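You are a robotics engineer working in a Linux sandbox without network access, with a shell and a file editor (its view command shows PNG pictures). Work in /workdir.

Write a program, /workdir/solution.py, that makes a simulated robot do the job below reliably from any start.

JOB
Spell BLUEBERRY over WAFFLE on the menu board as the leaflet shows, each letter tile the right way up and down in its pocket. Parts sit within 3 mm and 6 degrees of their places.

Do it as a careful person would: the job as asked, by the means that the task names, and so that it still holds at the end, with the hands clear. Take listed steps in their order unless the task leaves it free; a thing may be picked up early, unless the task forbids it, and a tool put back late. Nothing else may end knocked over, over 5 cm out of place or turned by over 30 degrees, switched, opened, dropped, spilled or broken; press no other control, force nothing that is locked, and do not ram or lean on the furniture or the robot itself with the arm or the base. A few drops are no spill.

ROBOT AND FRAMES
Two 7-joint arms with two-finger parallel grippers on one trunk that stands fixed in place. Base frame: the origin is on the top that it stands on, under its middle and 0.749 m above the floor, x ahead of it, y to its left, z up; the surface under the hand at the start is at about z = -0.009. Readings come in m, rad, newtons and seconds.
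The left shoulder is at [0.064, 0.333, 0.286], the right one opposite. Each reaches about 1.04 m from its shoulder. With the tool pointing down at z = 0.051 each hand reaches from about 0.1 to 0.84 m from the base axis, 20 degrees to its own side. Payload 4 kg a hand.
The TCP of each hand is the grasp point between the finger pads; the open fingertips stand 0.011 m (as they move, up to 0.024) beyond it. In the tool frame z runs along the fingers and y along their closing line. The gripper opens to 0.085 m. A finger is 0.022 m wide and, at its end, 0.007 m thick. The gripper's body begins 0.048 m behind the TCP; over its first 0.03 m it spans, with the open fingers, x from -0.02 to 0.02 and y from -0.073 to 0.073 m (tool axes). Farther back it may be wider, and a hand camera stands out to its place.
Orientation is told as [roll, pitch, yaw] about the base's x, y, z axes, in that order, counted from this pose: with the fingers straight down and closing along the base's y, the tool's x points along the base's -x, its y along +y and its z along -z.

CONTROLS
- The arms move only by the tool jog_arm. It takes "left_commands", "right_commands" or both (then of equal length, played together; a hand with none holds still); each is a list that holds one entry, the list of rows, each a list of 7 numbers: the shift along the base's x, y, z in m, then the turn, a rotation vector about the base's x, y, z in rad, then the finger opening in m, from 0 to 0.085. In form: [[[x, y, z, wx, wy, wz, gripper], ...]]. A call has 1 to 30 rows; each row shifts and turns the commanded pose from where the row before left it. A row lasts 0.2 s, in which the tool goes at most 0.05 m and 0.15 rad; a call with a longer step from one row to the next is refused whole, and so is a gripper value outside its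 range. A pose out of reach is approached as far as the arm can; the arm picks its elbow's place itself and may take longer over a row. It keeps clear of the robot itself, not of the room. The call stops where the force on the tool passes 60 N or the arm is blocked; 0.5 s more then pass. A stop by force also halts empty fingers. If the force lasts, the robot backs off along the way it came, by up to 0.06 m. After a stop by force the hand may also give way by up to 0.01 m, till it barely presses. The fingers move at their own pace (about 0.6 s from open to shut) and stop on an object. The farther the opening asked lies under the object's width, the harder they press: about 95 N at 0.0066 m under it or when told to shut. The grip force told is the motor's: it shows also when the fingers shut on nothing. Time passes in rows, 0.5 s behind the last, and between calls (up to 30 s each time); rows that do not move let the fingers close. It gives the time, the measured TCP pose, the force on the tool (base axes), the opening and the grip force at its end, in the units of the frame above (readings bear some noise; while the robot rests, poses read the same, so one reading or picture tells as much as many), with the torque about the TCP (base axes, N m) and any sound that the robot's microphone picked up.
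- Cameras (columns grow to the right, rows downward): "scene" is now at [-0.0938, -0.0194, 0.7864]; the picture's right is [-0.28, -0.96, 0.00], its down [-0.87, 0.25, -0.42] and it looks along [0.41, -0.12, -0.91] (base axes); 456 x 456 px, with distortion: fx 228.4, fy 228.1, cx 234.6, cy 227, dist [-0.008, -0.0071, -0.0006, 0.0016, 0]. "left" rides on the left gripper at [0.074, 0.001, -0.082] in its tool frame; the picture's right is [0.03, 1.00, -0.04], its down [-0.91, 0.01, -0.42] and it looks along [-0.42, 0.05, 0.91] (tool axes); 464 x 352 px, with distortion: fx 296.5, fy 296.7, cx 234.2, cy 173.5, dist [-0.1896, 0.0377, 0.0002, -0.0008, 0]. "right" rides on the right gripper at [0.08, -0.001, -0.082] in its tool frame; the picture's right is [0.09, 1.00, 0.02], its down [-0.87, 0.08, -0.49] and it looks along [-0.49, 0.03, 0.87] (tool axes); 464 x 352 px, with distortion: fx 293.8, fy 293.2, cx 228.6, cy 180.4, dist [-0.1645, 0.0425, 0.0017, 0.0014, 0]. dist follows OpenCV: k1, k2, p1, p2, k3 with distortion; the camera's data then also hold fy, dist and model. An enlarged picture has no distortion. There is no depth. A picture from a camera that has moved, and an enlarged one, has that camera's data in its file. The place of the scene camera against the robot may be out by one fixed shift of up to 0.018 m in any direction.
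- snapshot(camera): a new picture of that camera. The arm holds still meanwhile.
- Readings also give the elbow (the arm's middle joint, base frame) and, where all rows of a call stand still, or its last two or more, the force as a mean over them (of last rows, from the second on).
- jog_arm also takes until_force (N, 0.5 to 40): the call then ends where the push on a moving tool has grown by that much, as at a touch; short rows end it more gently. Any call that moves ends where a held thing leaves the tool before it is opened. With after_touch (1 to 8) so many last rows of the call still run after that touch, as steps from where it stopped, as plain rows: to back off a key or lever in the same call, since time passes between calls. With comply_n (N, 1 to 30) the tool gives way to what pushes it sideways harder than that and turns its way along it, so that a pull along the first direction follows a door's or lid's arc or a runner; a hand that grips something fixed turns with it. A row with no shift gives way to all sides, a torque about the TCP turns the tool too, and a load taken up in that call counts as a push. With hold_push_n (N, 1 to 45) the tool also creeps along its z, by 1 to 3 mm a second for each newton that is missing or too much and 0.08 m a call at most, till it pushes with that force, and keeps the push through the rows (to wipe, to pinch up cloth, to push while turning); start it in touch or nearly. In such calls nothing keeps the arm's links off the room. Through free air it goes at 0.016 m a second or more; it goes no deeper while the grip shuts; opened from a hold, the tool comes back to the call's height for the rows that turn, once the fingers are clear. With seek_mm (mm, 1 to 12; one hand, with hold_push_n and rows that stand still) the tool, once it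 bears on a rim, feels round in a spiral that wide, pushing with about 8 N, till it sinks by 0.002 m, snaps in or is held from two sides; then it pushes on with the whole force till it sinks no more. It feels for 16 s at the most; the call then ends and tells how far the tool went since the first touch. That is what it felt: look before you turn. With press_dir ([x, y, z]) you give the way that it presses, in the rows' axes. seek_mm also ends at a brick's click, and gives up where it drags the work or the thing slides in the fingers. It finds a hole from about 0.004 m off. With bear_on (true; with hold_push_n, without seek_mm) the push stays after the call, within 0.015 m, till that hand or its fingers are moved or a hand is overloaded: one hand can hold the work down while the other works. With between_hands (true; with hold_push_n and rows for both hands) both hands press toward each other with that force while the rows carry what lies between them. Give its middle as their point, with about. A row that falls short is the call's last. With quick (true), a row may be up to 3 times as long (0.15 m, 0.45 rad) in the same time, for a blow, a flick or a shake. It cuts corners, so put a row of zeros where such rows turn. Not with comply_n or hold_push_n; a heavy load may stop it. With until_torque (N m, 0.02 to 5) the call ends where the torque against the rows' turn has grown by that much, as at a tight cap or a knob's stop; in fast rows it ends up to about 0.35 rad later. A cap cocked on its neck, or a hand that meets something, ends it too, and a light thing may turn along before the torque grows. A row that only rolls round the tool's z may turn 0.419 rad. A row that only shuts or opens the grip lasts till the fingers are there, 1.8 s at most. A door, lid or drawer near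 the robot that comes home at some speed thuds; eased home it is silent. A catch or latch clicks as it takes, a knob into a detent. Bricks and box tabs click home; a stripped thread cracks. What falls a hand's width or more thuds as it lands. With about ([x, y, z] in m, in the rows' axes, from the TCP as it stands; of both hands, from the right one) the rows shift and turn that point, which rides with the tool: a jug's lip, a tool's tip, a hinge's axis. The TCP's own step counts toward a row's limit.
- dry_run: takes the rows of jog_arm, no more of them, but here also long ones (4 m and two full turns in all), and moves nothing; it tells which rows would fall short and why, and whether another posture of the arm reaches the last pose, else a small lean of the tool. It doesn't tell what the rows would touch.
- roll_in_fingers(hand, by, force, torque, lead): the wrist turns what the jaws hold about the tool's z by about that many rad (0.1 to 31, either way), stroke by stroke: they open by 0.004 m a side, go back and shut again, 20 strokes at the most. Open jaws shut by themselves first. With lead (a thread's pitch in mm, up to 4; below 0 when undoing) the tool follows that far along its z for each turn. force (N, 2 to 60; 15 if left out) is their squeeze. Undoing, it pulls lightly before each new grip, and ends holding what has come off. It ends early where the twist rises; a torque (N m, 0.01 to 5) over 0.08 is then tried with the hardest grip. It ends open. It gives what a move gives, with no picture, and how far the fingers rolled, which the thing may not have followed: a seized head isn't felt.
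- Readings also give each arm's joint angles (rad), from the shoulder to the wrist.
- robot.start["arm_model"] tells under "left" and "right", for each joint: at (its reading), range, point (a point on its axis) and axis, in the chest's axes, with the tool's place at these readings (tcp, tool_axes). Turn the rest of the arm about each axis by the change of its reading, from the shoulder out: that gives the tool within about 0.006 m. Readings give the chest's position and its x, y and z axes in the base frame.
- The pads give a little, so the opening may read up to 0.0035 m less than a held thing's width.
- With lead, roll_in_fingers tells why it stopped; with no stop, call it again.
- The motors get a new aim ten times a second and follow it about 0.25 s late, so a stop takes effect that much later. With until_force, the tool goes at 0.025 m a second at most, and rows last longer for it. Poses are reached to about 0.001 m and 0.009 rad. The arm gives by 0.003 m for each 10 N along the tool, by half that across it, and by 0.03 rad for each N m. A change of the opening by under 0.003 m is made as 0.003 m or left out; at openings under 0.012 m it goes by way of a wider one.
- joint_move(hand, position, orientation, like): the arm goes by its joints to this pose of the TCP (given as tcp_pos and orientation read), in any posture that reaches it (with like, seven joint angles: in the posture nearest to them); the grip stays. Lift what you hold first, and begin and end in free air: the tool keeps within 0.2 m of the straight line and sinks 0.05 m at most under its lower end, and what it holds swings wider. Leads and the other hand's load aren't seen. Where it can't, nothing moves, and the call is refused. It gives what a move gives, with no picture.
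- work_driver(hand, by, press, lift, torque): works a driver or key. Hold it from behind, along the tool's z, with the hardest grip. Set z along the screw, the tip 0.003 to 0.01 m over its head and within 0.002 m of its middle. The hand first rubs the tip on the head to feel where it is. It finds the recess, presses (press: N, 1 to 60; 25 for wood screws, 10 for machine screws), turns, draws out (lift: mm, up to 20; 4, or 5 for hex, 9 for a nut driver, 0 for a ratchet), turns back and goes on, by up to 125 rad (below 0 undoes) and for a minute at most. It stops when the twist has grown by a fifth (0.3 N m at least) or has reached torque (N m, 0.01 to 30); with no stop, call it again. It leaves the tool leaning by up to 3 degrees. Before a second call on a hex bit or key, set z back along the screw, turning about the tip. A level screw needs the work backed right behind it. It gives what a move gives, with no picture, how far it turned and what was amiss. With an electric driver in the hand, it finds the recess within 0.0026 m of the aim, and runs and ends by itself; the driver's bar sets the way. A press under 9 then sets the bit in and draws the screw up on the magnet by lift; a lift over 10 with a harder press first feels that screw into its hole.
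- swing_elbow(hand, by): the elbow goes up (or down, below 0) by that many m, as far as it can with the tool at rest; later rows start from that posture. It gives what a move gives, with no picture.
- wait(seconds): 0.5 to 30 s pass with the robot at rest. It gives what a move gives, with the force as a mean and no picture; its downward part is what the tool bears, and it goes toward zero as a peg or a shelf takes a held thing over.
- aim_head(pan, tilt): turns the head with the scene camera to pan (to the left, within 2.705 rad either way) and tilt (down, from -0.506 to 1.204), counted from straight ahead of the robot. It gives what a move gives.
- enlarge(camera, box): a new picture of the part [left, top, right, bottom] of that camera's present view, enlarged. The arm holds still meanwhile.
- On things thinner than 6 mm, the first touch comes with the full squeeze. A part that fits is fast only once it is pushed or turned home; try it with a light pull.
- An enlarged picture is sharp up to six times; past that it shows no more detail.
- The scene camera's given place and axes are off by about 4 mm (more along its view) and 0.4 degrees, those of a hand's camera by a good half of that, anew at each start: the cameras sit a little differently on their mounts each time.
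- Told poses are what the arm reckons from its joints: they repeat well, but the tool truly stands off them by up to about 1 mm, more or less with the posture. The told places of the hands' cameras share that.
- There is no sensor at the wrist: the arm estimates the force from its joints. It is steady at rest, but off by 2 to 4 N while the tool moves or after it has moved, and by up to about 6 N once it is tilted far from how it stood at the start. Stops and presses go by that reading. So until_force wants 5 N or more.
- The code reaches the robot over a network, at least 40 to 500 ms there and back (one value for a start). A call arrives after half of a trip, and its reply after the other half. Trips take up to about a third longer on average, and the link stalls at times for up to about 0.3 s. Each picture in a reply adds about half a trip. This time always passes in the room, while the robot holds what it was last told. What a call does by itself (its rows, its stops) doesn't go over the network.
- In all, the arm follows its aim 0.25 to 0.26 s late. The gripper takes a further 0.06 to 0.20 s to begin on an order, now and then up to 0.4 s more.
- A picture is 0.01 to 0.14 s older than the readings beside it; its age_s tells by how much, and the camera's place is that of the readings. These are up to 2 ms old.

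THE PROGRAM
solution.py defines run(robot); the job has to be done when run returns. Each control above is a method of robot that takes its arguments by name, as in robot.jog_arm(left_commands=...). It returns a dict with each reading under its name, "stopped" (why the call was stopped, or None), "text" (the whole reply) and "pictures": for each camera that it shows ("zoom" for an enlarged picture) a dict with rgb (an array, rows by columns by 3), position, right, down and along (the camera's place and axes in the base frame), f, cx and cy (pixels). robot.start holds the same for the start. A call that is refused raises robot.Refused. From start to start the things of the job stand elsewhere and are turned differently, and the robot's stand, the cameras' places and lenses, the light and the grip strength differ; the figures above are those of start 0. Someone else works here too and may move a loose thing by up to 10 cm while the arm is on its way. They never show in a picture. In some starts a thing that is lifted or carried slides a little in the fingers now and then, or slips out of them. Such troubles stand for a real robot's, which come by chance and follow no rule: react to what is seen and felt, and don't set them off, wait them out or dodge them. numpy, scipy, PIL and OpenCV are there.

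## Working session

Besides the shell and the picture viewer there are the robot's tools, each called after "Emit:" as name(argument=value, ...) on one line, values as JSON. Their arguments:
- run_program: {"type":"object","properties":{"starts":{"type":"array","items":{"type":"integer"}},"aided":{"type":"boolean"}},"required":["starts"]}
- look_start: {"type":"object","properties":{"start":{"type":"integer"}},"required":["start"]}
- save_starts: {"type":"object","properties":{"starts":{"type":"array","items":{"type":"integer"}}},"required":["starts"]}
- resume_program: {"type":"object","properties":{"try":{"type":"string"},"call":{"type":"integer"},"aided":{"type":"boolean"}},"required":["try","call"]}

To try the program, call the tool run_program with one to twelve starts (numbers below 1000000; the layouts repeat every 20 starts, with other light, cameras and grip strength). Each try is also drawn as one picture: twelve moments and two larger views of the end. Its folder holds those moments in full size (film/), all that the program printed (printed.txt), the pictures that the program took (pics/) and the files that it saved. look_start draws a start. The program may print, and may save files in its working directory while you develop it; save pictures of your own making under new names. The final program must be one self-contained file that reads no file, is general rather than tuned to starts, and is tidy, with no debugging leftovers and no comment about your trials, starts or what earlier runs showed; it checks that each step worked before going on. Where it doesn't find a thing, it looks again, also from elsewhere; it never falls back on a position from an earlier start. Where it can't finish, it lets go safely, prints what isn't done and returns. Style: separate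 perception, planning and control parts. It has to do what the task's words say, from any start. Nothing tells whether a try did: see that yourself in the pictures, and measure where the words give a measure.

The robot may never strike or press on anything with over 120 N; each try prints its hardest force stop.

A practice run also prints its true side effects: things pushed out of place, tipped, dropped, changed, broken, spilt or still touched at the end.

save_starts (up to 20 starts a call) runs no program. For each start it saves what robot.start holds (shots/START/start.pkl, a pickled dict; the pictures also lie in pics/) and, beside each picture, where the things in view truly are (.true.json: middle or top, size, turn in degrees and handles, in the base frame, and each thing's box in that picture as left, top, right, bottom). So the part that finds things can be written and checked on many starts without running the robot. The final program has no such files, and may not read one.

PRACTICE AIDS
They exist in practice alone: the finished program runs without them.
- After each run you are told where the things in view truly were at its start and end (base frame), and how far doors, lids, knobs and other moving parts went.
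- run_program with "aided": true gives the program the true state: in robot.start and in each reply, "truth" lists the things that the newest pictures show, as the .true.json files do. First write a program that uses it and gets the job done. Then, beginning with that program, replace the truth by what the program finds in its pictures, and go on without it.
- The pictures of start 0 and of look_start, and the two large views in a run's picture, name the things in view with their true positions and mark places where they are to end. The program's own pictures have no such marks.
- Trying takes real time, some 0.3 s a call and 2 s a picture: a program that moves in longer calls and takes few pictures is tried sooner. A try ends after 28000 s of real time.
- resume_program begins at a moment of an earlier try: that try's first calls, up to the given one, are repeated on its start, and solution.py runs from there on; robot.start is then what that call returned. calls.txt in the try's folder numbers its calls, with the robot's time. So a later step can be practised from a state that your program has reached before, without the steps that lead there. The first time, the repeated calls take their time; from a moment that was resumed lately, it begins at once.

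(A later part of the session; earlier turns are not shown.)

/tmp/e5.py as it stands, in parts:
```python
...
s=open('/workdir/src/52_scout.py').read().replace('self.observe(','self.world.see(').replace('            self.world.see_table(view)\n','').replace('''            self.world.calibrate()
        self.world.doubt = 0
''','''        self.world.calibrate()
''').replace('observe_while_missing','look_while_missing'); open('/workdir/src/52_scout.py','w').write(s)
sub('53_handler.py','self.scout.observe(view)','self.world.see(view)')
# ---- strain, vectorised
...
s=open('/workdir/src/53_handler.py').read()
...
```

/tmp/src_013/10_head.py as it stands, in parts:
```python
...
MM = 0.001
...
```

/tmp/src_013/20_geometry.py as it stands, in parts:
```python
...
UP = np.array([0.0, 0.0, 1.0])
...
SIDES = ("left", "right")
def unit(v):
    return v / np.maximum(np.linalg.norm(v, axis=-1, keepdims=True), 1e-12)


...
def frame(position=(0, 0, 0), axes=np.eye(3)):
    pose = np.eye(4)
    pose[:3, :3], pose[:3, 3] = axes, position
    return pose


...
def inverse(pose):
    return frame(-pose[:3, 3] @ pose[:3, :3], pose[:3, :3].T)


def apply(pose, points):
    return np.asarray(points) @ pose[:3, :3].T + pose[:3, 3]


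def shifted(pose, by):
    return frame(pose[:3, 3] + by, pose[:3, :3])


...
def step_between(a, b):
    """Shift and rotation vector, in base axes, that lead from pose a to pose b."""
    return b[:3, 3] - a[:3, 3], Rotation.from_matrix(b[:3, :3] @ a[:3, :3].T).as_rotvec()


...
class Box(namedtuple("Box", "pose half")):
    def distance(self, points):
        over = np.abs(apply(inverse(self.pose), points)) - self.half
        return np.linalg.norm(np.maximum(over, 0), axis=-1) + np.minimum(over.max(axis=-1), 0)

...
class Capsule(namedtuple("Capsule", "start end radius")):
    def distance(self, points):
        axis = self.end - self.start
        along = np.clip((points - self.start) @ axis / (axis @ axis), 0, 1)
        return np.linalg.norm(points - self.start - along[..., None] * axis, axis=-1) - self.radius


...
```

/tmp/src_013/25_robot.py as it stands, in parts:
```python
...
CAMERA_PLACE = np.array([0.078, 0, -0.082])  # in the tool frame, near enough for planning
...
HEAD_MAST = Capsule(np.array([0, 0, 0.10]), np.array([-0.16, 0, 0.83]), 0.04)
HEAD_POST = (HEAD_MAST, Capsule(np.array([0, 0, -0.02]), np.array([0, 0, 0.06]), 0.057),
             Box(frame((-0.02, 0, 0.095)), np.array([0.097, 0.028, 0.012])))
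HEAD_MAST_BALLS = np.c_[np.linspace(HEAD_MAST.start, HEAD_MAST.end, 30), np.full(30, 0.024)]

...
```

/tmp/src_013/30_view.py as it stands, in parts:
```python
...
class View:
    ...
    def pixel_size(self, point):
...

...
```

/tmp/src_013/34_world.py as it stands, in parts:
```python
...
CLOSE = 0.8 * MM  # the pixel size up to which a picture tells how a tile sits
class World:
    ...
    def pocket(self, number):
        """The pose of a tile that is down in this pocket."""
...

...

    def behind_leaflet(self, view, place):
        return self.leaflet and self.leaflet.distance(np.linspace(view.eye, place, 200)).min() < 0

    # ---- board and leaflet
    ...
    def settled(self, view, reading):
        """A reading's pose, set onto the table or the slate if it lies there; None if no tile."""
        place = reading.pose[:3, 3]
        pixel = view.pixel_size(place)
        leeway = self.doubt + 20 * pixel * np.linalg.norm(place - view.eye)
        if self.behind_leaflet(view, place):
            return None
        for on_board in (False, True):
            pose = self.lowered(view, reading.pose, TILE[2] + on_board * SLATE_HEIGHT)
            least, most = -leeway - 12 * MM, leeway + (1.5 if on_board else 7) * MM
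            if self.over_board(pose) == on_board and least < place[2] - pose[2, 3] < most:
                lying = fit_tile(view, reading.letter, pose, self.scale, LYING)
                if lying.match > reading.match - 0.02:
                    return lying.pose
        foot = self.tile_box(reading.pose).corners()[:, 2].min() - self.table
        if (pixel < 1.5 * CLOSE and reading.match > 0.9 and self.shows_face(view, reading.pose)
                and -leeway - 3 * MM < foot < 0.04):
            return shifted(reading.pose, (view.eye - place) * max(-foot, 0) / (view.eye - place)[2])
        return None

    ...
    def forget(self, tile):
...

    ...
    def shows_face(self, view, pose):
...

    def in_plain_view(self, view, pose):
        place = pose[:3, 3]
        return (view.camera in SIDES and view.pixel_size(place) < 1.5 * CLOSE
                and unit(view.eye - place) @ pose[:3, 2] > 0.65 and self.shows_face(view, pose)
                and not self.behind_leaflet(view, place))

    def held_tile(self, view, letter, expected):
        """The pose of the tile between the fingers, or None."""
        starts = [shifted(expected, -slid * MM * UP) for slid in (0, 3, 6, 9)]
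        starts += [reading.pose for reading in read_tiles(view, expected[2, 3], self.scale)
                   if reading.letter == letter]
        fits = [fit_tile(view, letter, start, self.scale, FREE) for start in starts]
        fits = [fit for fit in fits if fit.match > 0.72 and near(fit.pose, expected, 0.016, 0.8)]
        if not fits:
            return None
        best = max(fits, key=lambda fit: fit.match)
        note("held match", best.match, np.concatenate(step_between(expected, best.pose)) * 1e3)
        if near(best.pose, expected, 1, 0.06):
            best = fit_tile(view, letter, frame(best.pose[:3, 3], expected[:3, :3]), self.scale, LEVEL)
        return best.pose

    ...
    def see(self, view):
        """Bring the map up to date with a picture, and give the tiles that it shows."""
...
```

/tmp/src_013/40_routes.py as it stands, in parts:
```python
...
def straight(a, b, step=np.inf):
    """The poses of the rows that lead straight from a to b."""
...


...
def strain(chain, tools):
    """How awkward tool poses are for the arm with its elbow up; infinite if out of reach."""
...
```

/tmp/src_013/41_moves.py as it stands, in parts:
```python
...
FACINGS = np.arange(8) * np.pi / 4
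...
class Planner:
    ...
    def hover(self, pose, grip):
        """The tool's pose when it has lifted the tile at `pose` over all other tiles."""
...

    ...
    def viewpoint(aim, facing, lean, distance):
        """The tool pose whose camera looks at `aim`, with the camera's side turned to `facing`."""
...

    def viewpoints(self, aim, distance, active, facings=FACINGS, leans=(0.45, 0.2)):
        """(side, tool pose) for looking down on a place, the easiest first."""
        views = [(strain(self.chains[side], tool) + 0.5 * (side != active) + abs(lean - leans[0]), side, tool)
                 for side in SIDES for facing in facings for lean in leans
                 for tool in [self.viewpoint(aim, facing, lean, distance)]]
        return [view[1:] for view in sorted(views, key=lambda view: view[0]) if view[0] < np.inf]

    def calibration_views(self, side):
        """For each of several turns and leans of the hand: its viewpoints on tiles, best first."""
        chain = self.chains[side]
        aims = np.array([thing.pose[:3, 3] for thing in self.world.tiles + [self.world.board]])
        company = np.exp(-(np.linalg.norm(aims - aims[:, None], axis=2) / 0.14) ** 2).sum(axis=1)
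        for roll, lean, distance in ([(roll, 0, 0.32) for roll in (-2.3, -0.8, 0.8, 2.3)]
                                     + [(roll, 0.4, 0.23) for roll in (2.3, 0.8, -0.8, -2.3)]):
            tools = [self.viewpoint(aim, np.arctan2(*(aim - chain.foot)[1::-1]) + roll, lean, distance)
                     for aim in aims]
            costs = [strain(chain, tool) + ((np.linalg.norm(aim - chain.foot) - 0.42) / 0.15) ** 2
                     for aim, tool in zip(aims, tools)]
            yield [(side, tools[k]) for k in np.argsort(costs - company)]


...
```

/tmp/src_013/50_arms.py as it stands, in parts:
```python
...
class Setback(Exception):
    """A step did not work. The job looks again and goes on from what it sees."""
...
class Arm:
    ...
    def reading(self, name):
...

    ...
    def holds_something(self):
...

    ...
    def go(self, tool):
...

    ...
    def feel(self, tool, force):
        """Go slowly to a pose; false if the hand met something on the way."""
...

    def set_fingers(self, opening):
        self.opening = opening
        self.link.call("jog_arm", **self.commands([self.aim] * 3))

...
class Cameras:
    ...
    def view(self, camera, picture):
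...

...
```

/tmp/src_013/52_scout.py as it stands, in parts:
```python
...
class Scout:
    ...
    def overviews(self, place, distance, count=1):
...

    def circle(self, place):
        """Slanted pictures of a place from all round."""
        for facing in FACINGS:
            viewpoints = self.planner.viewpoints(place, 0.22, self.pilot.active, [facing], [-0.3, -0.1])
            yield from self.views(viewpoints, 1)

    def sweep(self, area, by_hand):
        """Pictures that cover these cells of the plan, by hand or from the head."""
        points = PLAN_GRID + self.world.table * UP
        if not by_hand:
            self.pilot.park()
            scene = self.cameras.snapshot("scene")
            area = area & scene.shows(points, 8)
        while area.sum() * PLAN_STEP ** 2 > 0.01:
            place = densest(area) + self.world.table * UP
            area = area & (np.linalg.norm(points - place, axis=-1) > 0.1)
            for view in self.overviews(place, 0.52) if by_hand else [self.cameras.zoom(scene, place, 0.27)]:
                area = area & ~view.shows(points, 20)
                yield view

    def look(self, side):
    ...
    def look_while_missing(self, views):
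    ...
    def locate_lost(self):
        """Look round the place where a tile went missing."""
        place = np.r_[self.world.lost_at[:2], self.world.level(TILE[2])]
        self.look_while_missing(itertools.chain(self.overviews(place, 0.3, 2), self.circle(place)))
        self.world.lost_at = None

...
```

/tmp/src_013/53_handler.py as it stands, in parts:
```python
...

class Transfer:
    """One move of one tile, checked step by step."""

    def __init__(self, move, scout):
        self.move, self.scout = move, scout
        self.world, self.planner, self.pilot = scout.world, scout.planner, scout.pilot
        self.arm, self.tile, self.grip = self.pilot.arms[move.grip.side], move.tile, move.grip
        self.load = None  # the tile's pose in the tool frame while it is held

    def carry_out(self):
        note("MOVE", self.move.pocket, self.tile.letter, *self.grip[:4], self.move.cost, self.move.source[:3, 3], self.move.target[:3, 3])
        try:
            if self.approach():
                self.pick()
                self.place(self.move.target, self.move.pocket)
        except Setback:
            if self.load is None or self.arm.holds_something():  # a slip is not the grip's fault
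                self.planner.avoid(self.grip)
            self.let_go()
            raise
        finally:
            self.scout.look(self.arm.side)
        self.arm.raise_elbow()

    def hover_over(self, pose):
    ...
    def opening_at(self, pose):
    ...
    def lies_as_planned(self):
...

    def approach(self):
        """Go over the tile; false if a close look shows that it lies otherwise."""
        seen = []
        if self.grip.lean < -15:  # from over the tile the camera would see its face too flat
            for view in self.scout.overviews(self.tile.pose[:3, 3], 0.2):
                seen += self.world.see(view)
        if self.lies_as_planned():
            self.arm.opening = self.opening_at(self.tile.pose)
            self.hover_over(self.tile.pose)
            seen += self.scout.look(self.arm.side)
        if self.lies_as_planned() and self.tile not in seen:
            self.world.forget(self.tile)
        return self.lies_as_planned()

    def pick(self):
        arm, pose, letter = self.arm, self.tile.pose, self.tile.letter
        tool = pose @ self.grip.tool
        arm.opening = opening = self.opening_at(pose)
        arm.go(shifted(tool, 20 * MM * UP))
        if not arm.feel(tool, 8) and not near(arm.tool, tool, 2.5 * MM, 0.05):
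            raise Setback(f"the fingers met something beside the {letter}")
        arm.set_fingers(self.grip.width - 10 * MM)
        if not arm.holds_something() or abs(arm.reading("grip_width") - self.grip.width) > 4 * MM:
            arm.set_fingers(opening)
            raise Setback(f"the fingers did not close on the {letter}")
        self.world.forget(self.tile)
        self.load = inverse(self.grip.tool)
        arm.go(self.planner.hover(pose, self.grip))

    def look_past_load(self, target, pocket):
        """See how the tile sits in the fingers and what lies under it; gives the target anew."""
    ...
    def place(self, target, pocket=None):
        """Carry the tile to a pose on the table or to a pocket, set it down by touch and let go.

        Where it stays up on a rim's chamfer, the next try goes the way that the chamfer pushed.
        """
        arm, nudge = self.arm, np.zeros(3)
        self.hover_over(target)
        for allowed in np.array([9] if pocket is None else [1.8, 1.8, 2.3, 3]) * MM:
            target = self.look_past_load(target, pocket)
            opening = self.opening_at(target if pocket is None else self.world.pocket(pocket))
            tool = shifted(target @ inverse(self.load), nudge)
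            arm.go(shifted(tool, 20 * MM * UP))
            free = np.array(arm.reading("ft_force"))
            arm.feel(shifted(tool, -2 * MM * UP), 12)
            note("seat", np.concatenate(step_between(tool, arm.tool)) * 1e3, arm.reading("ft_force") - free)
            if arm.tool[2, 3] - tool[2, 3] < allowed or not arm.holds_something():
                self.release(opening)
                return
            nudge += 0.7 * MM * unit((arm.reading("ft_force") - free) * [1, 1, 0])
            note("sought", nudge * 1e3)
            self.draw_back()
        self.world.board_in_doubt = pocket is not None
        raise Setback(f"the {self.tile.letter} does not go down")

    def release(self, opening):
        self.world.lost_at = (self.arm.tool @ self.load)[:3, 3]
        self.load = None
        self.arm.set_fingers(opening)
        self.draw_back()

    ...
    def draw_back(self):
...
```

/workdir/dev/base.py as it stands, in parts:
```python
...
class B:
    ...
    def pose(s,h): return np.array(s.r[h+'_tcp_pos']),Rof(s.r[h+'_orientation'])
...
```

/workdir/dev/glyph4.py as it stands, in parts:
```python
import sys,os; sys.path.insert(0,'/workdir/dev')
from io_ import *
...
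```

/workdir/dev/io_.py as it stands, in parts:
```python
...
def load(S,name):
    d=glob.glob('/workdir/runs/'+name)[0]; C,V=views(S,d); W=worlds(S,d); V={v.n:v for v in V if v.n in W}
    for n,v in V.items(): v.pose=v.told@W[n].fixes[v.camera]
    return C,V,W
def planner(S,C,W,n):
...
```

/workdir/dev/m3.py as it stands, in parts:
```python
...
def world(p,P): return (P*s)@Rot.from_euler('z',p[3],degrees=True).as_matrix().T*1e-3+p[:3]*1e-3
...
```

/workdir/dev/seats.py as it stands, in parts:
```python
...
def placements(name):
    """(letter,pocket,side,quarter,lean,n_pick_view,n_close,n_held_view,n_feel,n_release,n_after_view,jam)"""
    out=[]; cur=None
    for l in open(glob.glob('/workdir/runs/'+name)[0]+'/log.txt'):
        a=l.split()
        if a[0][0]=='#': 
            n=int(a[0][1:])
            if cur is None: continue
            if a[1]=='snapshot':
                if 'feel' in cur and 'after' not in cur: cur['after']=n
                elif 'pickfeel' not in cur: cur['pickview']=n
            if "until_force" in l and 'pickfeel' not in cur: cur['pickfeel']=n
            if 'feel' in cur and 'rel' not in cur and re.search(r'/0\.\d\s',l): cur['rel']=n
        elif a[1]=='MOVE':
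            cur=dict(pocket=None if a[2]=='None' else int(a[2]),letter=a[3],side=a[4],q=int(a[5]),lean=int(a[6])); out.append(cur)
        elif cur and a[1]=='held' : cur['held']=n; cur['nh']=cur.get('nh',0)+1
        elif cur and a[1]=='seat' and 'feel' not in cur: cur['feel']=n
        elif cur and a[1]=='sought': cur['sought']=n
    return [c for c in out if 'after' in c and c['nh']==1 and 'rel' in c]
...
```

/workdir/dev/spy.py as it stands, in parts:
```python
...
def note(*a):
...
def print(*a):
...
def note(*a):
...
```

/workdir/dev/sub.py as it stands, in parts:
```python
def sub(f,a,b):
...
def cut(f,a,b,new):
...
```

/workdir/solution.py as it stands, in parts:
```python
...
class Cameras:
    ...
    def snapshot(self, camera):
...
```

View /workdir/my/a.png

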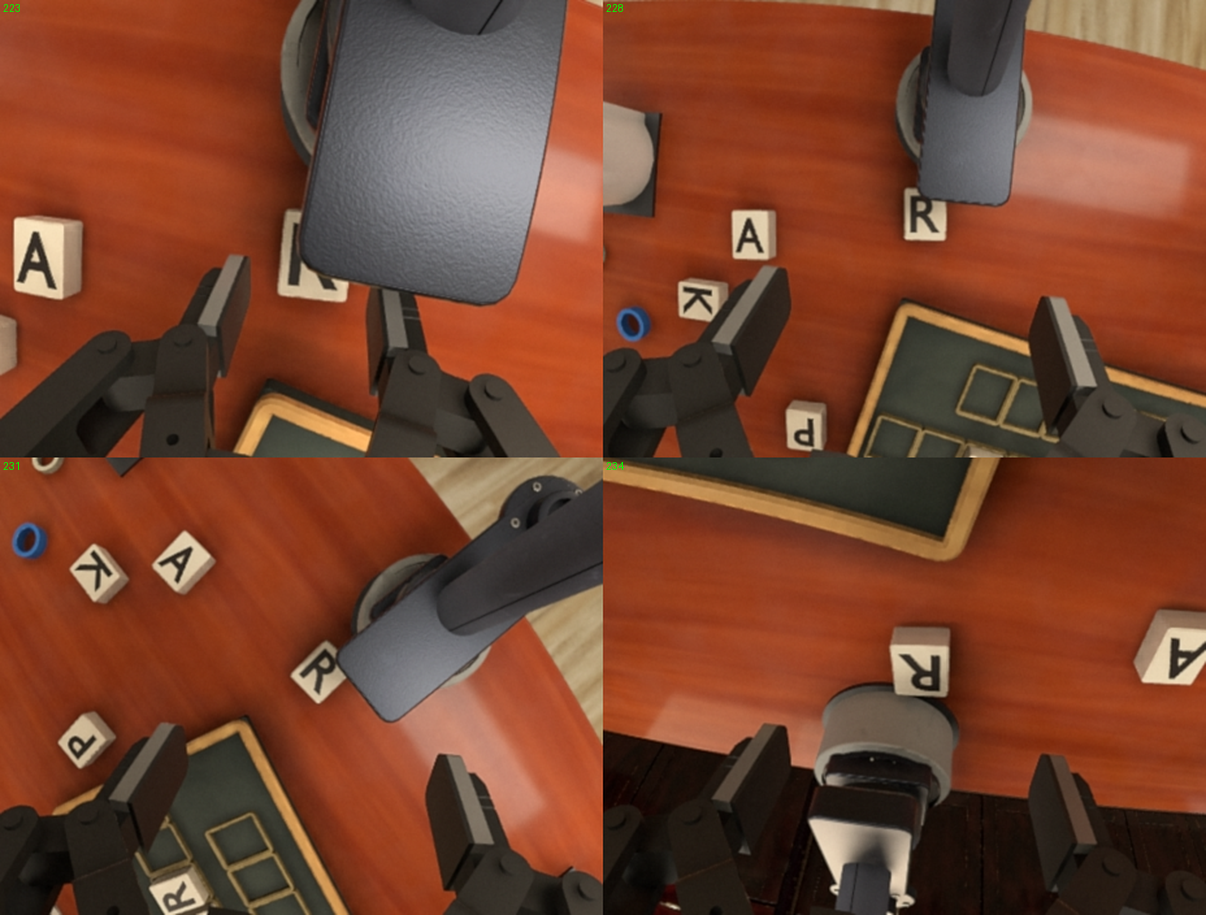

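```bash
cd /workdir && cat > dev/servo.py <<'E'
import sys,re; sys.path.insert(0,'/workdir/dev')
from io_ import *
A=[];B=[];Z=[]
for d in sorted(glob.glob('/workdir/runs/'+sys.argv[1]+'*')):
    L=open(d+'/log.txt').read().split('\n'); offs=[]
    for i,l in enumerate(L):
        if "'until_force': 8" in l and L[i+1].startswith('. off') and L[i-1].startswith('. off'):
            f=lambda s:[float(x) for x in s[s.index('[')+1:s.index(']')].split()]
            A.append(f(L[i-1])); B.append(f(L[i+1]))
        if l.startswith('. seat'):
            v=[float(x) for x in re.findall(r'-?[\d.]+(?:e-?\d+)?',l[6:])]
            Z.append(v+[L[i+1].startswith('. sought')]+f(L[i-3]) if L[i-3].startswith('. off') else v+[L[i+1].startswith('. sought')]+[np.nan]*6)
A,B,Z=map(np.array,(A,B,Z))
print('pick: before',A.mean(0),A.std(0)); print('after',B.mean(0),B.std(0)); print('diff',(B-A).std(0)); print([np.corrcoef(A[:,k],B[:,k])[0,1].round(2) for k in range(6)])
j=Z[:,9]>0
print('n',len(Z),'jams',j.sum())
print('ok',np.sqrt(np.nanmean(Z[~j]**2,0))); print('jam',np.sqrt(np.nanmean(Z[j]**2,0)))
print('z ok',np.sort(Z[~j,2])[-15:],Z[~j,2].mean()); print('z jam',np.sort(Z[j,2]))
print(Z[j][:,:9])
E
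python3 dev/servo.py 013; python3 dev/servo.py 012 | head -9;  sed -n '/#105 /,/#122 /p' runs/013_start127/log.txt | cut -c1-260
```

```text
pick: before [-0.0381  0.0142 -0.0506 -0.154   0.4341  0.2386] [0.3944 0.4088 0.5215 2.663  2.3174 2.8212]
after [ 0.0517  0.0057 -0.1006 -0.1312  0.2432  0.2562] [0.3485 0.4142 0.5546 2.5448 2.3714 2.6329]
diff [0.4096 0.4229 0.5232 2.6742 2.168  2.9069]
[np.float64(0.4), np.float64(0.47), np.float64(0.53), np.float64(0.47), np.float64(0.57), np.float64(0.43)]
n 218 jams 43
ok [0.3468 0.4461 0.7268 2.2123 2.1317 2.5402 1.1725 1.497  5.0069 0.     0.3993 0.4183 0.4907 2.4733 2.1995 2.9523]
jam [0.448  0.4908 2.9459 2.9673 2.981  2.6875 1.4279 2.0522 4.6928 1.     0.4109 0.3812 0.4844 3.2746 2.7999 3.128 ]
z ok [0.7 0.7 0.7 0.8 0.8 1.1 1.3 1.5 1.6 1.6 1.6 1.7 1.7 2.1 2.3] -0.18342857142857144
z jam [1.8 2.  2.1 2.1 2.1 2.4 2.5 2.5 2.7 2.7 2.7 2.8 2.8 2.8 2.8 2.8 2.9 2.9 2.9 2.9 2.9 2.9 2.9 3.  3.  3.  3.  3.  3.  3.  3.1 3.2 3.2 3.3 3.3 3.3 3.3 3.5 3.5 3.5 3.6 3.7 3.8]
[[  0.2  -0.1   2.7   0.1  -2.    0.3  -0.2  -0.1   1.8]
 [  0.1   0.1   3.   -1.5  -0.8  -3.8  -2.2   3.9   9.6]
 [  0.1  -0.3   3.   -1.6   0.2   1.3  -0.5   3.6   8. ]
 [ -0.2  -0.4   2.4  -1.4  -2.7  -4.4  -2.4   3.1   6.7]
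 [  0.1   0.1   3.3  -6.9  -1.7  -2.6   1.3  -0.7   0.1]
 [  0.3  -0.    3.6   1.5   1.7   1.5   0.8  -4.2  -0.6]
 [  0.2   1.1   2.8   2.6  -0.4  -5.2  -0.1   0.7   2.8]
 [  0.3   0.    3.5  -4.2  -0.2   2.3   0.7   1.6   0.3]
 [  0.1   0.2   2.9  -4.8   0.1   1.8  -0.8   0.7   0.5]
 [ -0.2  -0.4   2.8   2.    1.8  -3.5   2.4  -1.5   2.7]
 [  0.4  -0.1   3.1   1.7  -2.    2.2   0.    2.    0.4]
 [  0.7  -0.5   3.8   3.6  -2.1   1.4  -1.2  -2.2  -1.6]
 [  0.7  -0.1   3.5   3.6  -0.1   1.1  -1.1  -1.2  -0.8]
 [ -0.    0.3   3.3   1.4  -0.1  -0.    0.4  -1.6   0.8]
 [ -0.5  -0.9   1.8  -3.9   0.6  -5.1   0.9  -2.4  -0.3]
 [ -0.2  -0.3   2.9   0.4   2.1   1.6  -0.2  -0.1   0.1]
 [  0.4  -0.4   2.1   2.6   2.    2.9  -1.   -2.4   8.7]
 [  0.    0.7   2.1   3.7  -3.6  -4.4  -1.7   0.6   0.3]
 [  0.9  -0.3   2.8   4.5   2.5   1.1  -1.1  -3.7  10.2]
 [  0.6  -1.    2.1  -1.9  -0.1   0.2   0.   -0.9   1.9]
 [  0.4  -0.5   2.8   4.9   1.7   1.   -3.1  -2.8   8.6]
 [ -0.   -0.2   3.   -1.5   2.1   1.3  -1.7   0.9   1.2]
 [ -0.1   0.9   3.2   4.5  -4.1   5.3  -1.8  -1.5  10.4]
 [  0.3  -0.4   3.7   1.5  -2.    3.2   0.4   1.5  -1.6]
 [  0.2  -0.3   3.    1.   -2.   -2.8  -1.9   1.5  -0.3]
 [  0.5  -0.2   2.7   3.5  -2.1  -2.3   0.2   2.3  -0.2]
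 [  0.9  -0.    3.3   3.8   6.7  -1.8   0.4  -0.7  -1.8]
 [ -0.1  -0.3   2.9  -2.   -3.    1.1  -3.   -2.4   8.6]
 [  0.6  -0.5   2.5  -4.2  -2.   -0.7  -1.1  -0.8  -0.8]
 [  1.    1.4   2.7   0.7   0.1   3.8  -2.3   1.2   7.1]
 [  0.4   0.    2.9   0.4  -3.    1.3   0.5  -0.9   1.8]
 [  0.3   0.3   3.2   2.   -2.6  -1.9   0.3   0.6   0.7]
 [ -0.    0.2   3.5   5.8 -11.   -2.4   2.2   1.9   0.6]
 [ -0.9  -0.2   3.3   1.8  -0.7  -0.9   1.6   0.6   0.5]
 [ -0.1   0.1   3.   -0.3   1.9  -1.5   0.2   2.6   8.3]
 [ -0.4  -0.1   3.   -3.1   1.4  -3.4  -1.4   3.5   9.1]
 [ -0.3  -0.4   2.9   0.1   0.1   0.8  -0.2  -2.2   0.5]
 [  0.2  -0.3   2.9  -0.4  -4.5   3.1  -2.    4.2   0.1]
 [  0.4   0.2   3.   -2.5  -4.8  -2.3   0.7  -0.5   0.4]
 [ -0.1   0.7   2.9   1.6  -2.1   2.1   1.6  -1.5   2.4]
 [ -0.7   0.1   2.8   1.5  -2.    2.9  -2.3   0.    2. ]
 [ -0.7   0.8   2.5   4.4   5.5   4.8  -0.5   0.2   0.9]
 [ -0.5   0.6   2.    0.4  -2.3   1.4  -1.1  -1.4   7.6]]
pick: before [-0.0416  0.0301 -0.0868 -0.0726 -0.126  -0.0237] [0.4014 0.3851 0.576  2.5077 2.3652 2.7918]
after [ 0.095   0.0374  0.5553 -0.0781  0.2493 -0.1452] [0.3774 0.3749 1.4795 2.4438 2.4493 2.6784]
diff [0.4124 0.4374 1.5224 2.4886 2.4129 2.199 ]
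[np.float64(0.44), np.float64(0.34), np.float64(0.12), np.float64(0.5), np.float64(0.5), np.float64(0.68)]
n 192 jams 77
ok [0.4493 0.5484 2.1016 2.6166 2.7217 2.4591 0.     0.3764 0.3992 0.544  2.5057 2.3487 2.7232]
jam [0.5119 0.5486 7.4898 2.9576 2.5051 2.298  0.     0.5684 0.39   2.6577 2.6487 2.2487 2.9055]
z ok [3.2 3.3 3.5 3.7 3.8 3.9 4.1 4.4 4.6 5.1 5.1 5.5 5.6 5.9 6.6] 0.8252173913043478
z jam [-3.6 -2.7 -2.2 -1.7 -1.4 -1.3 -1.3 -1.3 -1.2 -1.2 -0.7 -0.7 -0.6 -0.6 -0.6 -0.5 -0.5 -0.5 -0.5 -0.4 -0.4 -0.3 -0.3 -0.2 -0.2 -0.2 -0.2 -0.2 -0.1 -0.1 -0.  -0.   0.1  0.2  0.2  0.2  0.2  0.2  0.2
  #105 dry_run t   
  #106 jog_arm t216.3  l n13 [0.3705,0.1162,0.0661] [0.003,-0.004,1.522] q[-0.1,0.9,-1.1,2.0,1.1,1.0,0.0] F[0.9,0.1,2.0] w0.0389/34.7 
. off [-0.7 0.1 -0.5 4.1 2.8 5.1]
  #107 snapshot t {'camera': 'left'}  
. held match 0.927 [-0.5 1.2 -0.9 31.1 -14.9 -16.5]
. board fit 239 0.934
. board [-0.685 -0.945 0.0] -93.3
. tiles  gone 
  #108 jog_arm t218.1  l n2 [0.3717,0.1141,0.0565] [0.002,0.005,1.515] q[-0.1,0.9,-1.1,2.0,1.1,0.9,0.0] F[0.5,0.8,0.8] w0.0389/34.1 
. off [0.4 -0.1 -0.1 -4.7 2.2 -2.6]
  #109 jog_arm t220.7 {'until_force': 12} l n9 [0.3714,0.1143,0.0399] [-0.002,0.007,1.515] q[-0.1,0.9,-1.1,2.1,1.1,0.9,-0.0] F[1.8,0.1,0.9] w0.0389/33.9 ["stopped in row 9 (left hand): the force on the tool changed by as much as was asked; the commanded pose n
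. off [0.1 0.1 5.3 -6.9 -1.7 -2.6]
. seat [0.1 0.1 3.3 -6.9 -1.7 -2.6] [1.3 -0.7 0.1]
. sought [0.616 -0.332 0.0]
  #110 jog_arm t221.7  l n2 [0.3717,0.1146,0.0668] [-0.002,0.005,1.515] q[-0.1,0.9,-1.1,2.0,1.1,1.0,0.0] F[1.2,-0.7,0.1] w0.0389/33.9 
. off [0.3 0.3 0.2 2.0 -0.1 0.0]
  #111 snapshot t {'camera': 'left'}  
. held match 0.919 [0.1 -0.1 -0.4 27.6 -15.4 -12.4]
. board fit 247 0.943
. board [0.132 -0.15 0.0] -93.3
. tiles  gone 
  #112 jog_arm t223.5  l n2 [0.3707,0.1134,0.0562] [0.0,-0.002,1.524] q[-0.1,0.9,-1.1,2.0,1.1,0.9,-0.0] F[0.6,1.5,2.1] w0.0389/34.3 
. off [-1.1 -0.7 -0.3 2.4 -0.3 5.5]
  #113 jog_arm t226.1 {'until_force': 12} l n9 [0.3721,0.1141,0.0401] [0.002,-0.001,1.52] q[-0.1,0.9,-1.1,2.0,1.1,0.9,-0.0] F[1.4,-2.7,1.5] w0.0389/34.2 ["stopped in row 9 (left hand): the force on the tool changed by as much as was asked; the commanded pose n
. off [0.3 -0.0 5.6 1.5 1.7 1.5]
. seat [0.3 -0.0 3.6 1.5 1.7 1.5] [0.8 -4.2 -0.6]
. sought [0.747 -1.0 0.0]
  #114 jog_arm t227.1  l n2 [0.3721,0.1132,0.0663] [0.0,-0.002,1.522] q[-0.1,0.9,-1.1,2.0,1.0,1.0,0.0] F[0.3,-0.7,1.1] w0.0389/33.8 
. off [0.0 -0.9 -0.3 0.9 -2.0 2.0]
  #115 snapshot t {'camera': 'left'}  
. held match 0.922 [-0.0 0.5 -0.8 26.5 -14.1 -12.1]
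. board fit 227 0.912
. board [-0.192 0.0096 0.0] -93.3
. tiles  gone 
  #116 jog_arm t228.7  l n2 [0.3713,0.1135,0.0568] [0.0,-0.002,1.513] q[-0.1,0.9,-1.1,2.0,1.1,0.9,0.0] F[1.1,-1.1,0.4] w0.0389/34.5 
. off [-0.5 0.2 0.1 2.6 -0.4 -5.2]
  #117 jog_arm t231.2 {'until_force': 12} l n9 [0.372,0.1144,0.0395] [0.0,-0.002,1.513] q[-0.1,0.9,-1.1,2.1,1.1,0.9,-0.0] F[1.0,-0.4,3.2] w0.0389/34.6 ["stopped in row 9 (left hand): the force on the tool changed by as much as was asked; the commanded pose now
. off [0.2 1.1 4.8 2.6 -0.4 -5.2]
. seat [0.2 1.1 2.8 2.6 -0.4 -5.2] [-0.1 0.7 2.8]
. sought [0.648 -0.327 0.0]
  #118 jog_arm t232.2  l n2 [0.3715,0.1137,0.0668] [0.0,-0.002,1.513] q[-0.1,0.9,-1.1,2.0,1.0,0.9,0.0] F[0.8,-0.1,1.0] w0.0389/33.8 
. off [-0.5 -0.7 0.2 0.0 0.0 0.0]
  #119 snapshot t {'camera': 'left'}  
. held match 0.924 [-0.1 0.4 -0.2 27.1 -17.4 -12.6]
. board fit 249 0.943
. board [0.0326 0.132 0.0] -93.3
. tiles  gone 
  #120 jog_arm t233.9  l n2 [0.3721,0.1142,0.0564] [-0.002,0.007,1.522] q[-0.1,0.9,-1.1,2.0,1.1,0.9,0.0] F[1.0,-1.0,1.0] w0.0389/34.0 
. off [0.4 0.1 -0.1 -6.3 -2.1 4.3]
  #121 jog_arm t236.5 {'until_force': 12} l n9 [0.372,0.1141,0.04] [0.0,0.005,1.52] q[-0.1,0.9,-1.0,2.1,1.1,0.9,-0.0] F[1.7,0.6,1.3] w0.0389/34.2 ["stopped in row 9 (left hand): the force on the tool changed by as much as was asked; the commanded pose now lies
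. off [0.3 0.0 5.5 -4.2 -0.2 2.3]
. seat [0.3 0.0 3.5 -4.2 -0.2 2.3] [0.7 1.6 0.3]
. sought [0.929 0.315 0.0]
  #122 jog_arm t237.4  l n2 [0.3717,0.1144,0.0666] [0.009,-0.002,1.52] q[-0.1,0.9,-1.1,2.0,1.0,0.9,0.1] F[1.1,-0.4,0.4] w0.0389/34.3 
```

```bash
cd /workdir && cat > dev/jamtest.py <<'E'
import numpy as np
MODE='push'
def run(robot):
    r=robot.start
    h='left' if r['left_finger_force']>10 else 'right'
    w=r[h+'_grip_width']-0.0100
    p0=np.array(r[h+'_tcp_pos'])
    def jog(rows,w=w,**k):
        r=robot.jog_arm(**{h+'_commands':[[[x*1e-3,y*1e-3,z*1e-3,0,0,0,w] for x,y,z in rows]]},**k)
        print(np.round((np.array(r[h+'_tcp_pos'])-p0)*1e3,1),r[h+'_ft_force'],r[h+'_finger_force'],(r['stopped'] or '')[-110:])
    print(r[h+'_ft_force'],(r['stopped'] or '')[-200:])
    if MODE=='push':
        for i in range(7): jog([(0,0,-1),(0,0,0),(0,0,0)])
E
cp dev/jamtest.py solution.py; grep -n "held match" runs/013_start127/log.txt | head -9
```

```text
353:. held match 0.941 [0.1 0.8 -0.5 -14.2 7.0 -0.6]
395:. held match 0.927 [-0.5 1.2 -0.9 31.1 -14.9 -16.5]
408:. held match 0.919 [0.1 -0.1 -0.4 27.6 -15.4 -12.4]
421:. held match 0.922 [-0.0 0.5 -0.8 26.5 -14.1 -12.1]
434:. held match 0.924 [-0.1 0.4 -0.2 27.1 -17.4 -12.6]
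450:. held match 0.969 [-0.5 0.6 -0.5 36.5 -3.0 -13.8]
497:. held match 0.923 [-0.4 0.4 -0.6 36.9 -16.5 -17.6]
510:. held match 0.919 [0.0 0.5 -0.4 34.1 -16.7 -13.2]
551:. held match 0.927 [0.2 -0.2 -0.3 -15.2 3.0 -1.7]
```

Emit:
resume_program(try="013_start127", call=109)

```text
start 127: the program ran to its end; ended at 229 s after 7 calls; force stops 0; side effects: menu l is still touched; picture: runs/014_start127/film.png
truly, at the start (base frame, m): menu board middle [0.347, 0.003, 0.001], turned -93.0 degrees; letter b tile middle [0.307, 0.266, -0.001], turned -78.0 degrees; letter l tile middle [0.073, -0.115, -0.001], turned -71.0 degrees; letter u tile middle [0.472, -0.262, -0.001], turned 89.0 degrees; letter e tile middle [0.35, -0.25, -0.001], turned 117.0 degrees; letter b tile middle [0.268, -0.339, -0.001], turned 91.0 degrees; letter e tile middle [0.303, 0.342, -0.001], turned -68.0 degrees; letter r tile middle [0.164, 0.316, -0.001], turned -103.0 degrees; letter r tile middle [0.211, 0.371, -0.001], turned -129.0 degrees; letter y tile middle [0.465, 0.32, -0.001], turned -51.0 degrees; letter w tile middle [0.415, 0.487, -0.001], turned 70.0 degrees; letter a tile middle [0.375, 0.29, -0.001], turned -72.0 degrees; letter f tile middle [0.421, -0.25, -0.001], turned -179.0 degrees; letter f tile middle [0.472, -0.323, -0.001], turned -12.0 degrees; letter l tile middle [0.262, -0.411, -0.001], turned -146.0 degrees; letter e tile middle [0.152, 0.142, -0.001], turned 147.0 degrees
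truly, at the end (base frame, m): menu board middle [0.347, 0.003, 0.001], turned -93.0 degrees; letter b tile middle [0.373, 0.154, 0.014], turned -93.0 degrees; letter l tile middle [0.372, 0.115, 0.014], turned -93.0 degrees; letter u tile middle [0.472, -0.262, -0.001], turned 89.0 degrees; letter e tile middle [0.35, -0.25, -0.001], turned 117.0 degrees; letter b tile middle [0.268, -0.339, -0.001], turned 91.0 degrees; letter e tile middle [0.303, 0.342, -0.001], turned -68.0 degrees; letter r tile middle [0.164, 0.316, -0.001], turned -103.0 degrees; letter r tile middle [0.211, 0.371, -0.001], turned -129.0 degrees; letter y tile middle [0.465, 0.32, -0.001], turned -51.0 degrees; letter w tile middle [0.415, 0.487, -0.001], turned 70.0 degrees; letter a tile middle [0.375, 0.29, -0.001], turned -72.0 degrees; letter f tile middle [0.421, -0.25, -0.001], turned -179.0 degrees; letter f tile middle [0.472, -0.323, -0.001], turned -12.0 degrees; letter l tile middle [0.262, -0.411, -0.001], turned -146.0 degrees; letter e tile middle [0.152, 0.142, -0.001], turned 147.0 degrees
[1.8, 0.1, 0.9] stopped in row 9 (left hand): the force on the tool changed by as much as was asked; the commanded pose now lies on the row's line, as far along as the tool got
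[ 0.3  0.2 -0.2] [2.0, 0.7, 3.4] 33.9 
[ 0.3  0.4 -0.4] [1.6, 1.4, 6.3] 34.6 
[ 0.2  0.4 -0.5] [1.0, 3.0, 8.2] 34.0 
[ 0.2  0.5 -0.5] [1.1, 3.4, 10.3] 34.3 
[ 0.1  0.5 -0.5] [1.0, 4.1, 11.7] 34.6 
[-0.1  0.5 -3.9] [-1.2, 1.8, 7.5] 34.1 
[-0.1  0.5 -4. ] [-0.8, 2.4, 8.3] 34.3
```

```bash
cd /workdir && cat >> dev/jamtest.py <<'E'
    if MODE=='release':
        jog([(0,0,0)]*3,w=w+0.014); jog([(0,0,10)]*3,w=w+0.014); robot.snapshot(camera=h)
E
sed -i "s/^MODE=.*/MODE='release'/" dev/jamtest.py; cp dev/jamtest.py solution.py
```

```text
(no output)
```

Emit:
resume_program(try="013_start127", call=113)

```text
start 127: the program ran to its end; ended at 229 s after 3 calls; force stops 0; side effects: none; picture: runs/015_start127/film.png
truly, at the start (base frame, m): menu board middle [0.347, 0.003, 0.001], turned -93.0 degrees; letter b tile middle [0.307, 0.266, -0.001], turned -78.0 degrees; letter l tile middle [0.073, -0.115, -0.001], turned -71.0 degrees; letter u tile middle [0.472, -0.262, -0.001], turned 89.0 degrees; letter e tile middle [0.35, -0.25, -0.001], turned 117.0 degrees; letter b tile middle [0.268, -0.339, -0.001], turned 91.0 degrees; letter e tile middle [0.303, 0.342, -0.001], turned -68.0 degrees; letter r tile middle [0.164, 0.316, -0.001], turned -103.0 degrees; letter r tile middle [0.211, 0.371, -0.001], turned -129.0 degrees; letter y tile middle [0.465, 0.32, -0.001], turned -51.0 degrees; letter w tile middle [0.415, 0.487, -0.001], turned 70.0 degrees; letter a tile middle [0.375, 0.29, -0.001], turned -72.0 degrees; letter f tile middle [0.421, -0.25, -0.001], turned -179.0 degrees; letter f tile middle [0.472, -0.323, -0.001], turned -12.0 degrees; letter l tile middle [0.262, -0.411, -0.001], turned -146.0 degrees;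 letter e tile middle [0.152, 0.142, -0.001], turned 147.0 degrees
truly, at the end (base frame, m): menu board middle [0.347, 0.003, 0.001], turned -93.0 degrees; letter b tile middle [0.373, 0.154, 0.014], turned -93.0 degrees; letter l tile middle [0.371, 0.116, 0.014], turned -94.0 degrees; letter u tile middle [0.472, -0.262, -0.001], turned 89.0 degrees; letter e tile middle [0.35, -0.25, -0.001], turned 117.0 degrees; letter b tile middle [0.268, -0.339, -0.001], turned 91.0 degrees; letter e tile middle [0.303, 0.342, -0.001], turned -68.0 degrees; letter r tile middle [0.164, 0.316, -0.001], turned -103.0 degrees; letter r tile middle [0.211, 0.371, -0.001], turned -129.0 degrees; letter y tile middle [0.465, 0.32, -0.001], turned -51.0 degrees; letter w tile middle [0.415, 0.487, -0.001], turned 70.0 degrees; letter a tile middle [0.375, 0.29, -0.001], turned -72.0 degrees; letter f tile middle [0.421, -0.25, -0.001], turned -179.0 degrees; letter f tile middle [0.472, -0.323, -0.001], turned -12.0 degrees; letter l tile middle [0.262, -0.411, -0.001], turned -146.0 degrees; letter e tile middle [0.152, 0.142, -0.001], turned 147.0 degrees
[1.4, -2.7, 1.5] stopped in row 9 (left hand): the force on the tool changed by as much as was asked; the commanded pose now lies on the row's line, as far along as the tool got
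[ 0.   0.  -0.1] [1.8, -3.2, 0.7] 0.1 
[-0.5 -0.2 30.2] [0.7, -0.1, 1.5] 0.1
```

```bash
cd /workdir && cat > /tmp/e.py <<'E'
import sys; sys.path.insert(0,'/workdir/dev')
from sub import *
sub('25_robot.py','''HEAD_POST = (HEAD_MAST, Capsule(np.array([0, 0, -0.02]), np.array([0, 0, 0.06]), 0.057),
             Box(frame((-0.02, 0, 0.095)), np.array([0.097, 0.028, 0.012])))
''','''HEAD_PLATE = Box(frame((-0.02, 0, 0.095)), np.array([0.097, 0.028, 0.012]))
HEAD_POST = (HEAD_MAST, HEAD_PLATE, Capsule(np.array([0, 0, -0.02]), np.array([0, 0, 0.06]), 0.057))
''')
sub('34_world.py','''    def behind_leaflet(self, view, place):
        return self.leaflet and self.leaflet.distance(np.linspace(view.eye, place, 200)).min() < 0
''','''    def behind_leaflet(self, eye, place):
        return self.leaflet and self.leaflet.distance(np.linspace(eye, place, 200)).min() < 0

    def hidden(self, eye, place):
        line = np.linspace(eye, place, 200)
        return (self.behind_leaflet(eye, place) or HEAD_MAST.distance(line).min() < 0
                or HEAD_PLATE.distance(line).min() < 10 * MM)

    def faces(self, eye, pose):
        """Does a tile at this pose turn its face to an eye, with nothing between?"""
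        return unit(eye - pose[:3, 3]) @ pose[:3, 2] > 0.72 and not self.hidden(eye, pose[:3, 3])
''')
sub('34_world.py','if self.behind_leaflet(view, place):','if self.behind_leaflet(view.eye, place):')
cut('34_world.py','    def in_plain_view','    def held_tile','''    def in_plain_view(self, view, pose):
        return (view.camera in SIDES and view.pixel_size(pose[:3, 3]) < 1.5 * CLOSE
                and self.shows_face(view, pose) and self.faces(view.eye, pose))

''')
cut('41_moves.py','        views = [(strain(','    def calibration_views','''        views = []
        for side, facing, lean in itertools.product(SIDES, facings, leans):
            tool = self.viewpoint(aim, facing, lean, distance)
            cost = strain(self.chains[side], tool) + 0.5 * (side != active) + abs(lean - leans[0])
            if cost < np.inf and not self.world.hidden(apply(tool, CAMERA_PLACE), aim):
                views.append((cost, side, tool))
        return [view[1:] for view in sorted(views, key=lambda view: view[0])]

''')
cut('52_scout.py','    def circle','    def sweep','''    def all_round(self, place, distance):
        """Pictures of a place from above, then slanted ones from all sides."""
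        yield from self.overviews(place, distance, 2)
        for facing in FACINGS:
            viewpoints = self.planner.viewpoints(place, 0.22, self.pilot.active, [facing], [-0.3, -0.1])
            yield from self.views(viewpoints, 1)

''')
sub('52_scout.py','self.look_while_missing(itertools.chain(self.overviews(place, 0.3, 2), self.circle(place)))','self.look_while_missing(self.all_round(place, 0.3))')
cut('53_handler.py','    def approach','    def pick','''    def approach(self):
        """Go over the tile; false if a close look shows that it lies otherwise."""
        tile, seen = self.tile, []
        eye = apply(self.planner.hover(tile.pose, self.grip), CAMERA_PLACE)
        if not self.world.faces(eye, tile.pose):
            views = self.scout.all_round(tile.pose[:3, 3], 0.2)
            while self.lies_as_planned() and tile not in seen and (view := next(views, None)):
                seen += self.world.see(view)
        if self.lies_as_planned():
            self.arm.opening = self.opening_at(tile.pose)
            self.hover_over(tile.pose)
            seen += self.scout.look(self.arm.side)
        if self.lies_as_planned() and tile not in seen:
            self.world.forget(tile)
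        return self.lies_as_planned()

''')
sub('53_handler.py','''            if self.approach():
                self.pick()
                self.place(self.move.target, self.move.pocket)
''','''            self.approach()
            self.pick()
            self.place(self.move.target, self.move.pocket)
''')
sub('53_handler.py','''        """Go over the tile; false if a close look shows that it lies otherwise."""''','''        """Go over the tile, and see from close by that it lies as the map has it."""''')
sub('53_handler.py','''            self.world.forget(tile)
        return self.lies_as_planned()
''','''            self.world.forget(tile)
        if not self.lies_as_planned():
            raise Setback(f"the {tile.letter} does not show where it was")
''')
sub('50_arms.py','''    def set_fingers''','''    def press(self, tool):
        """Push down into a pose with about 20 N, which is what the arm's give makes of it."""
        deeper = shifted(tool, -5 * MM * UP)
        self.jog(straight(self.aim, deeper, 2 * MM) + [deeper, deeper, tool], until_force=35)

    def set_fingers''')
cut('53_handler.py','        Where it stays up on','    def release','''        A tile that stays up on a rim's chamfer is pressed. If that is not enough, the next try
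        goes the way that the chamfer pushed.
        """
        arm, nudge = self.arm, np.zeros(3)
        self.hover_over(target)
        for allowed in [9 * MM] if pocket is None else [DOWN, DOWN, ON_CHAMFER]:
            target = self.look_past_load(target, pocket)
            opening = self.opening_at(target if pocket is None else self.world.pocket(pocket))
            tool = shifted(target @ inverse(self.load), nudge)
            arm.go(shifted(tool, 20 * MM * UP))
            free = np.array(arm.reading("ft_force"))
            arm.feel(shifted(tool, -2 * MM * UP), 12)
            note("seat", np.concatenate(step_between(tool, arm.tool)) * 1e3, arm.reading("ft_force") - free)
            if allowed < arm.tool[2, 3] - tool[2, 3] < ON_CHAMFER:
                arm.press(tool)
                note("pressed", np.concatenate(step_between(tool, arm.tool)) * 1e3, arm.reading("ft_force") - free)
            if arm.tool[2, 3] - tool[2, 3] < allowed or not arm.holds_something():
                self.release(opening)
                return
            nudge += 0.5 * MM * unit((arm.reading("ft_force") - free) * [1, 1, 0])
            note("sought", nudge * 1e3)
            self.draw_back()
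        self.world.board_in_doubt = pocket is not None
        raise Setback(f"the {self.tile.letter} does not go down")

''')
sub('53_handler.py','''class Transfer:''','''DOWN, ON_CHAMFER = 1.8 * MM, 4.5 * MM  # how far over its seat a tile stops, at the most


class Transfer:''')
E
python3 /tmp/e.py && ./build.sh && cat > dev/rep.sh <<'E'
#!/bin/bash
# short report of runs matching a prefix
for d in /workdir/runs/$1*; do f=$d/log.txt; echo "== $(basename $d) $(grep -h '^. cpu' $f) moves $(grep -c MOVE $f) short $(grep -c 'fall short' $f) cal $(grep calibrated $f | awk '{printf "%s/%s ",$3,$4}') minheld $(grep 'held match' $f | awk '{print $4}' | sort -n | head -1) pressed $(grep '^. pressed' $f | awk '{printf "%s ",$5}')"
awk '/^  #/{c=$1} /sought/{print "  ",c,p,$0} {if($2=="seat")p=$3" "$4" "$5} /left the tool|REFUSED|Traceback/{print "  ",c,"SLIP/REF",substr($0,length($0)-60)} /CHAOS/{print "  ",c,$0} /PRINT/{if($3!="Done:")print "  ",c,$0} /MOVE/{m=1} /gone [A-Z]/{if(m)print "  ",c,$0}' $f | cut -c1-170; done
E
```

```text
1988 solution.py
```

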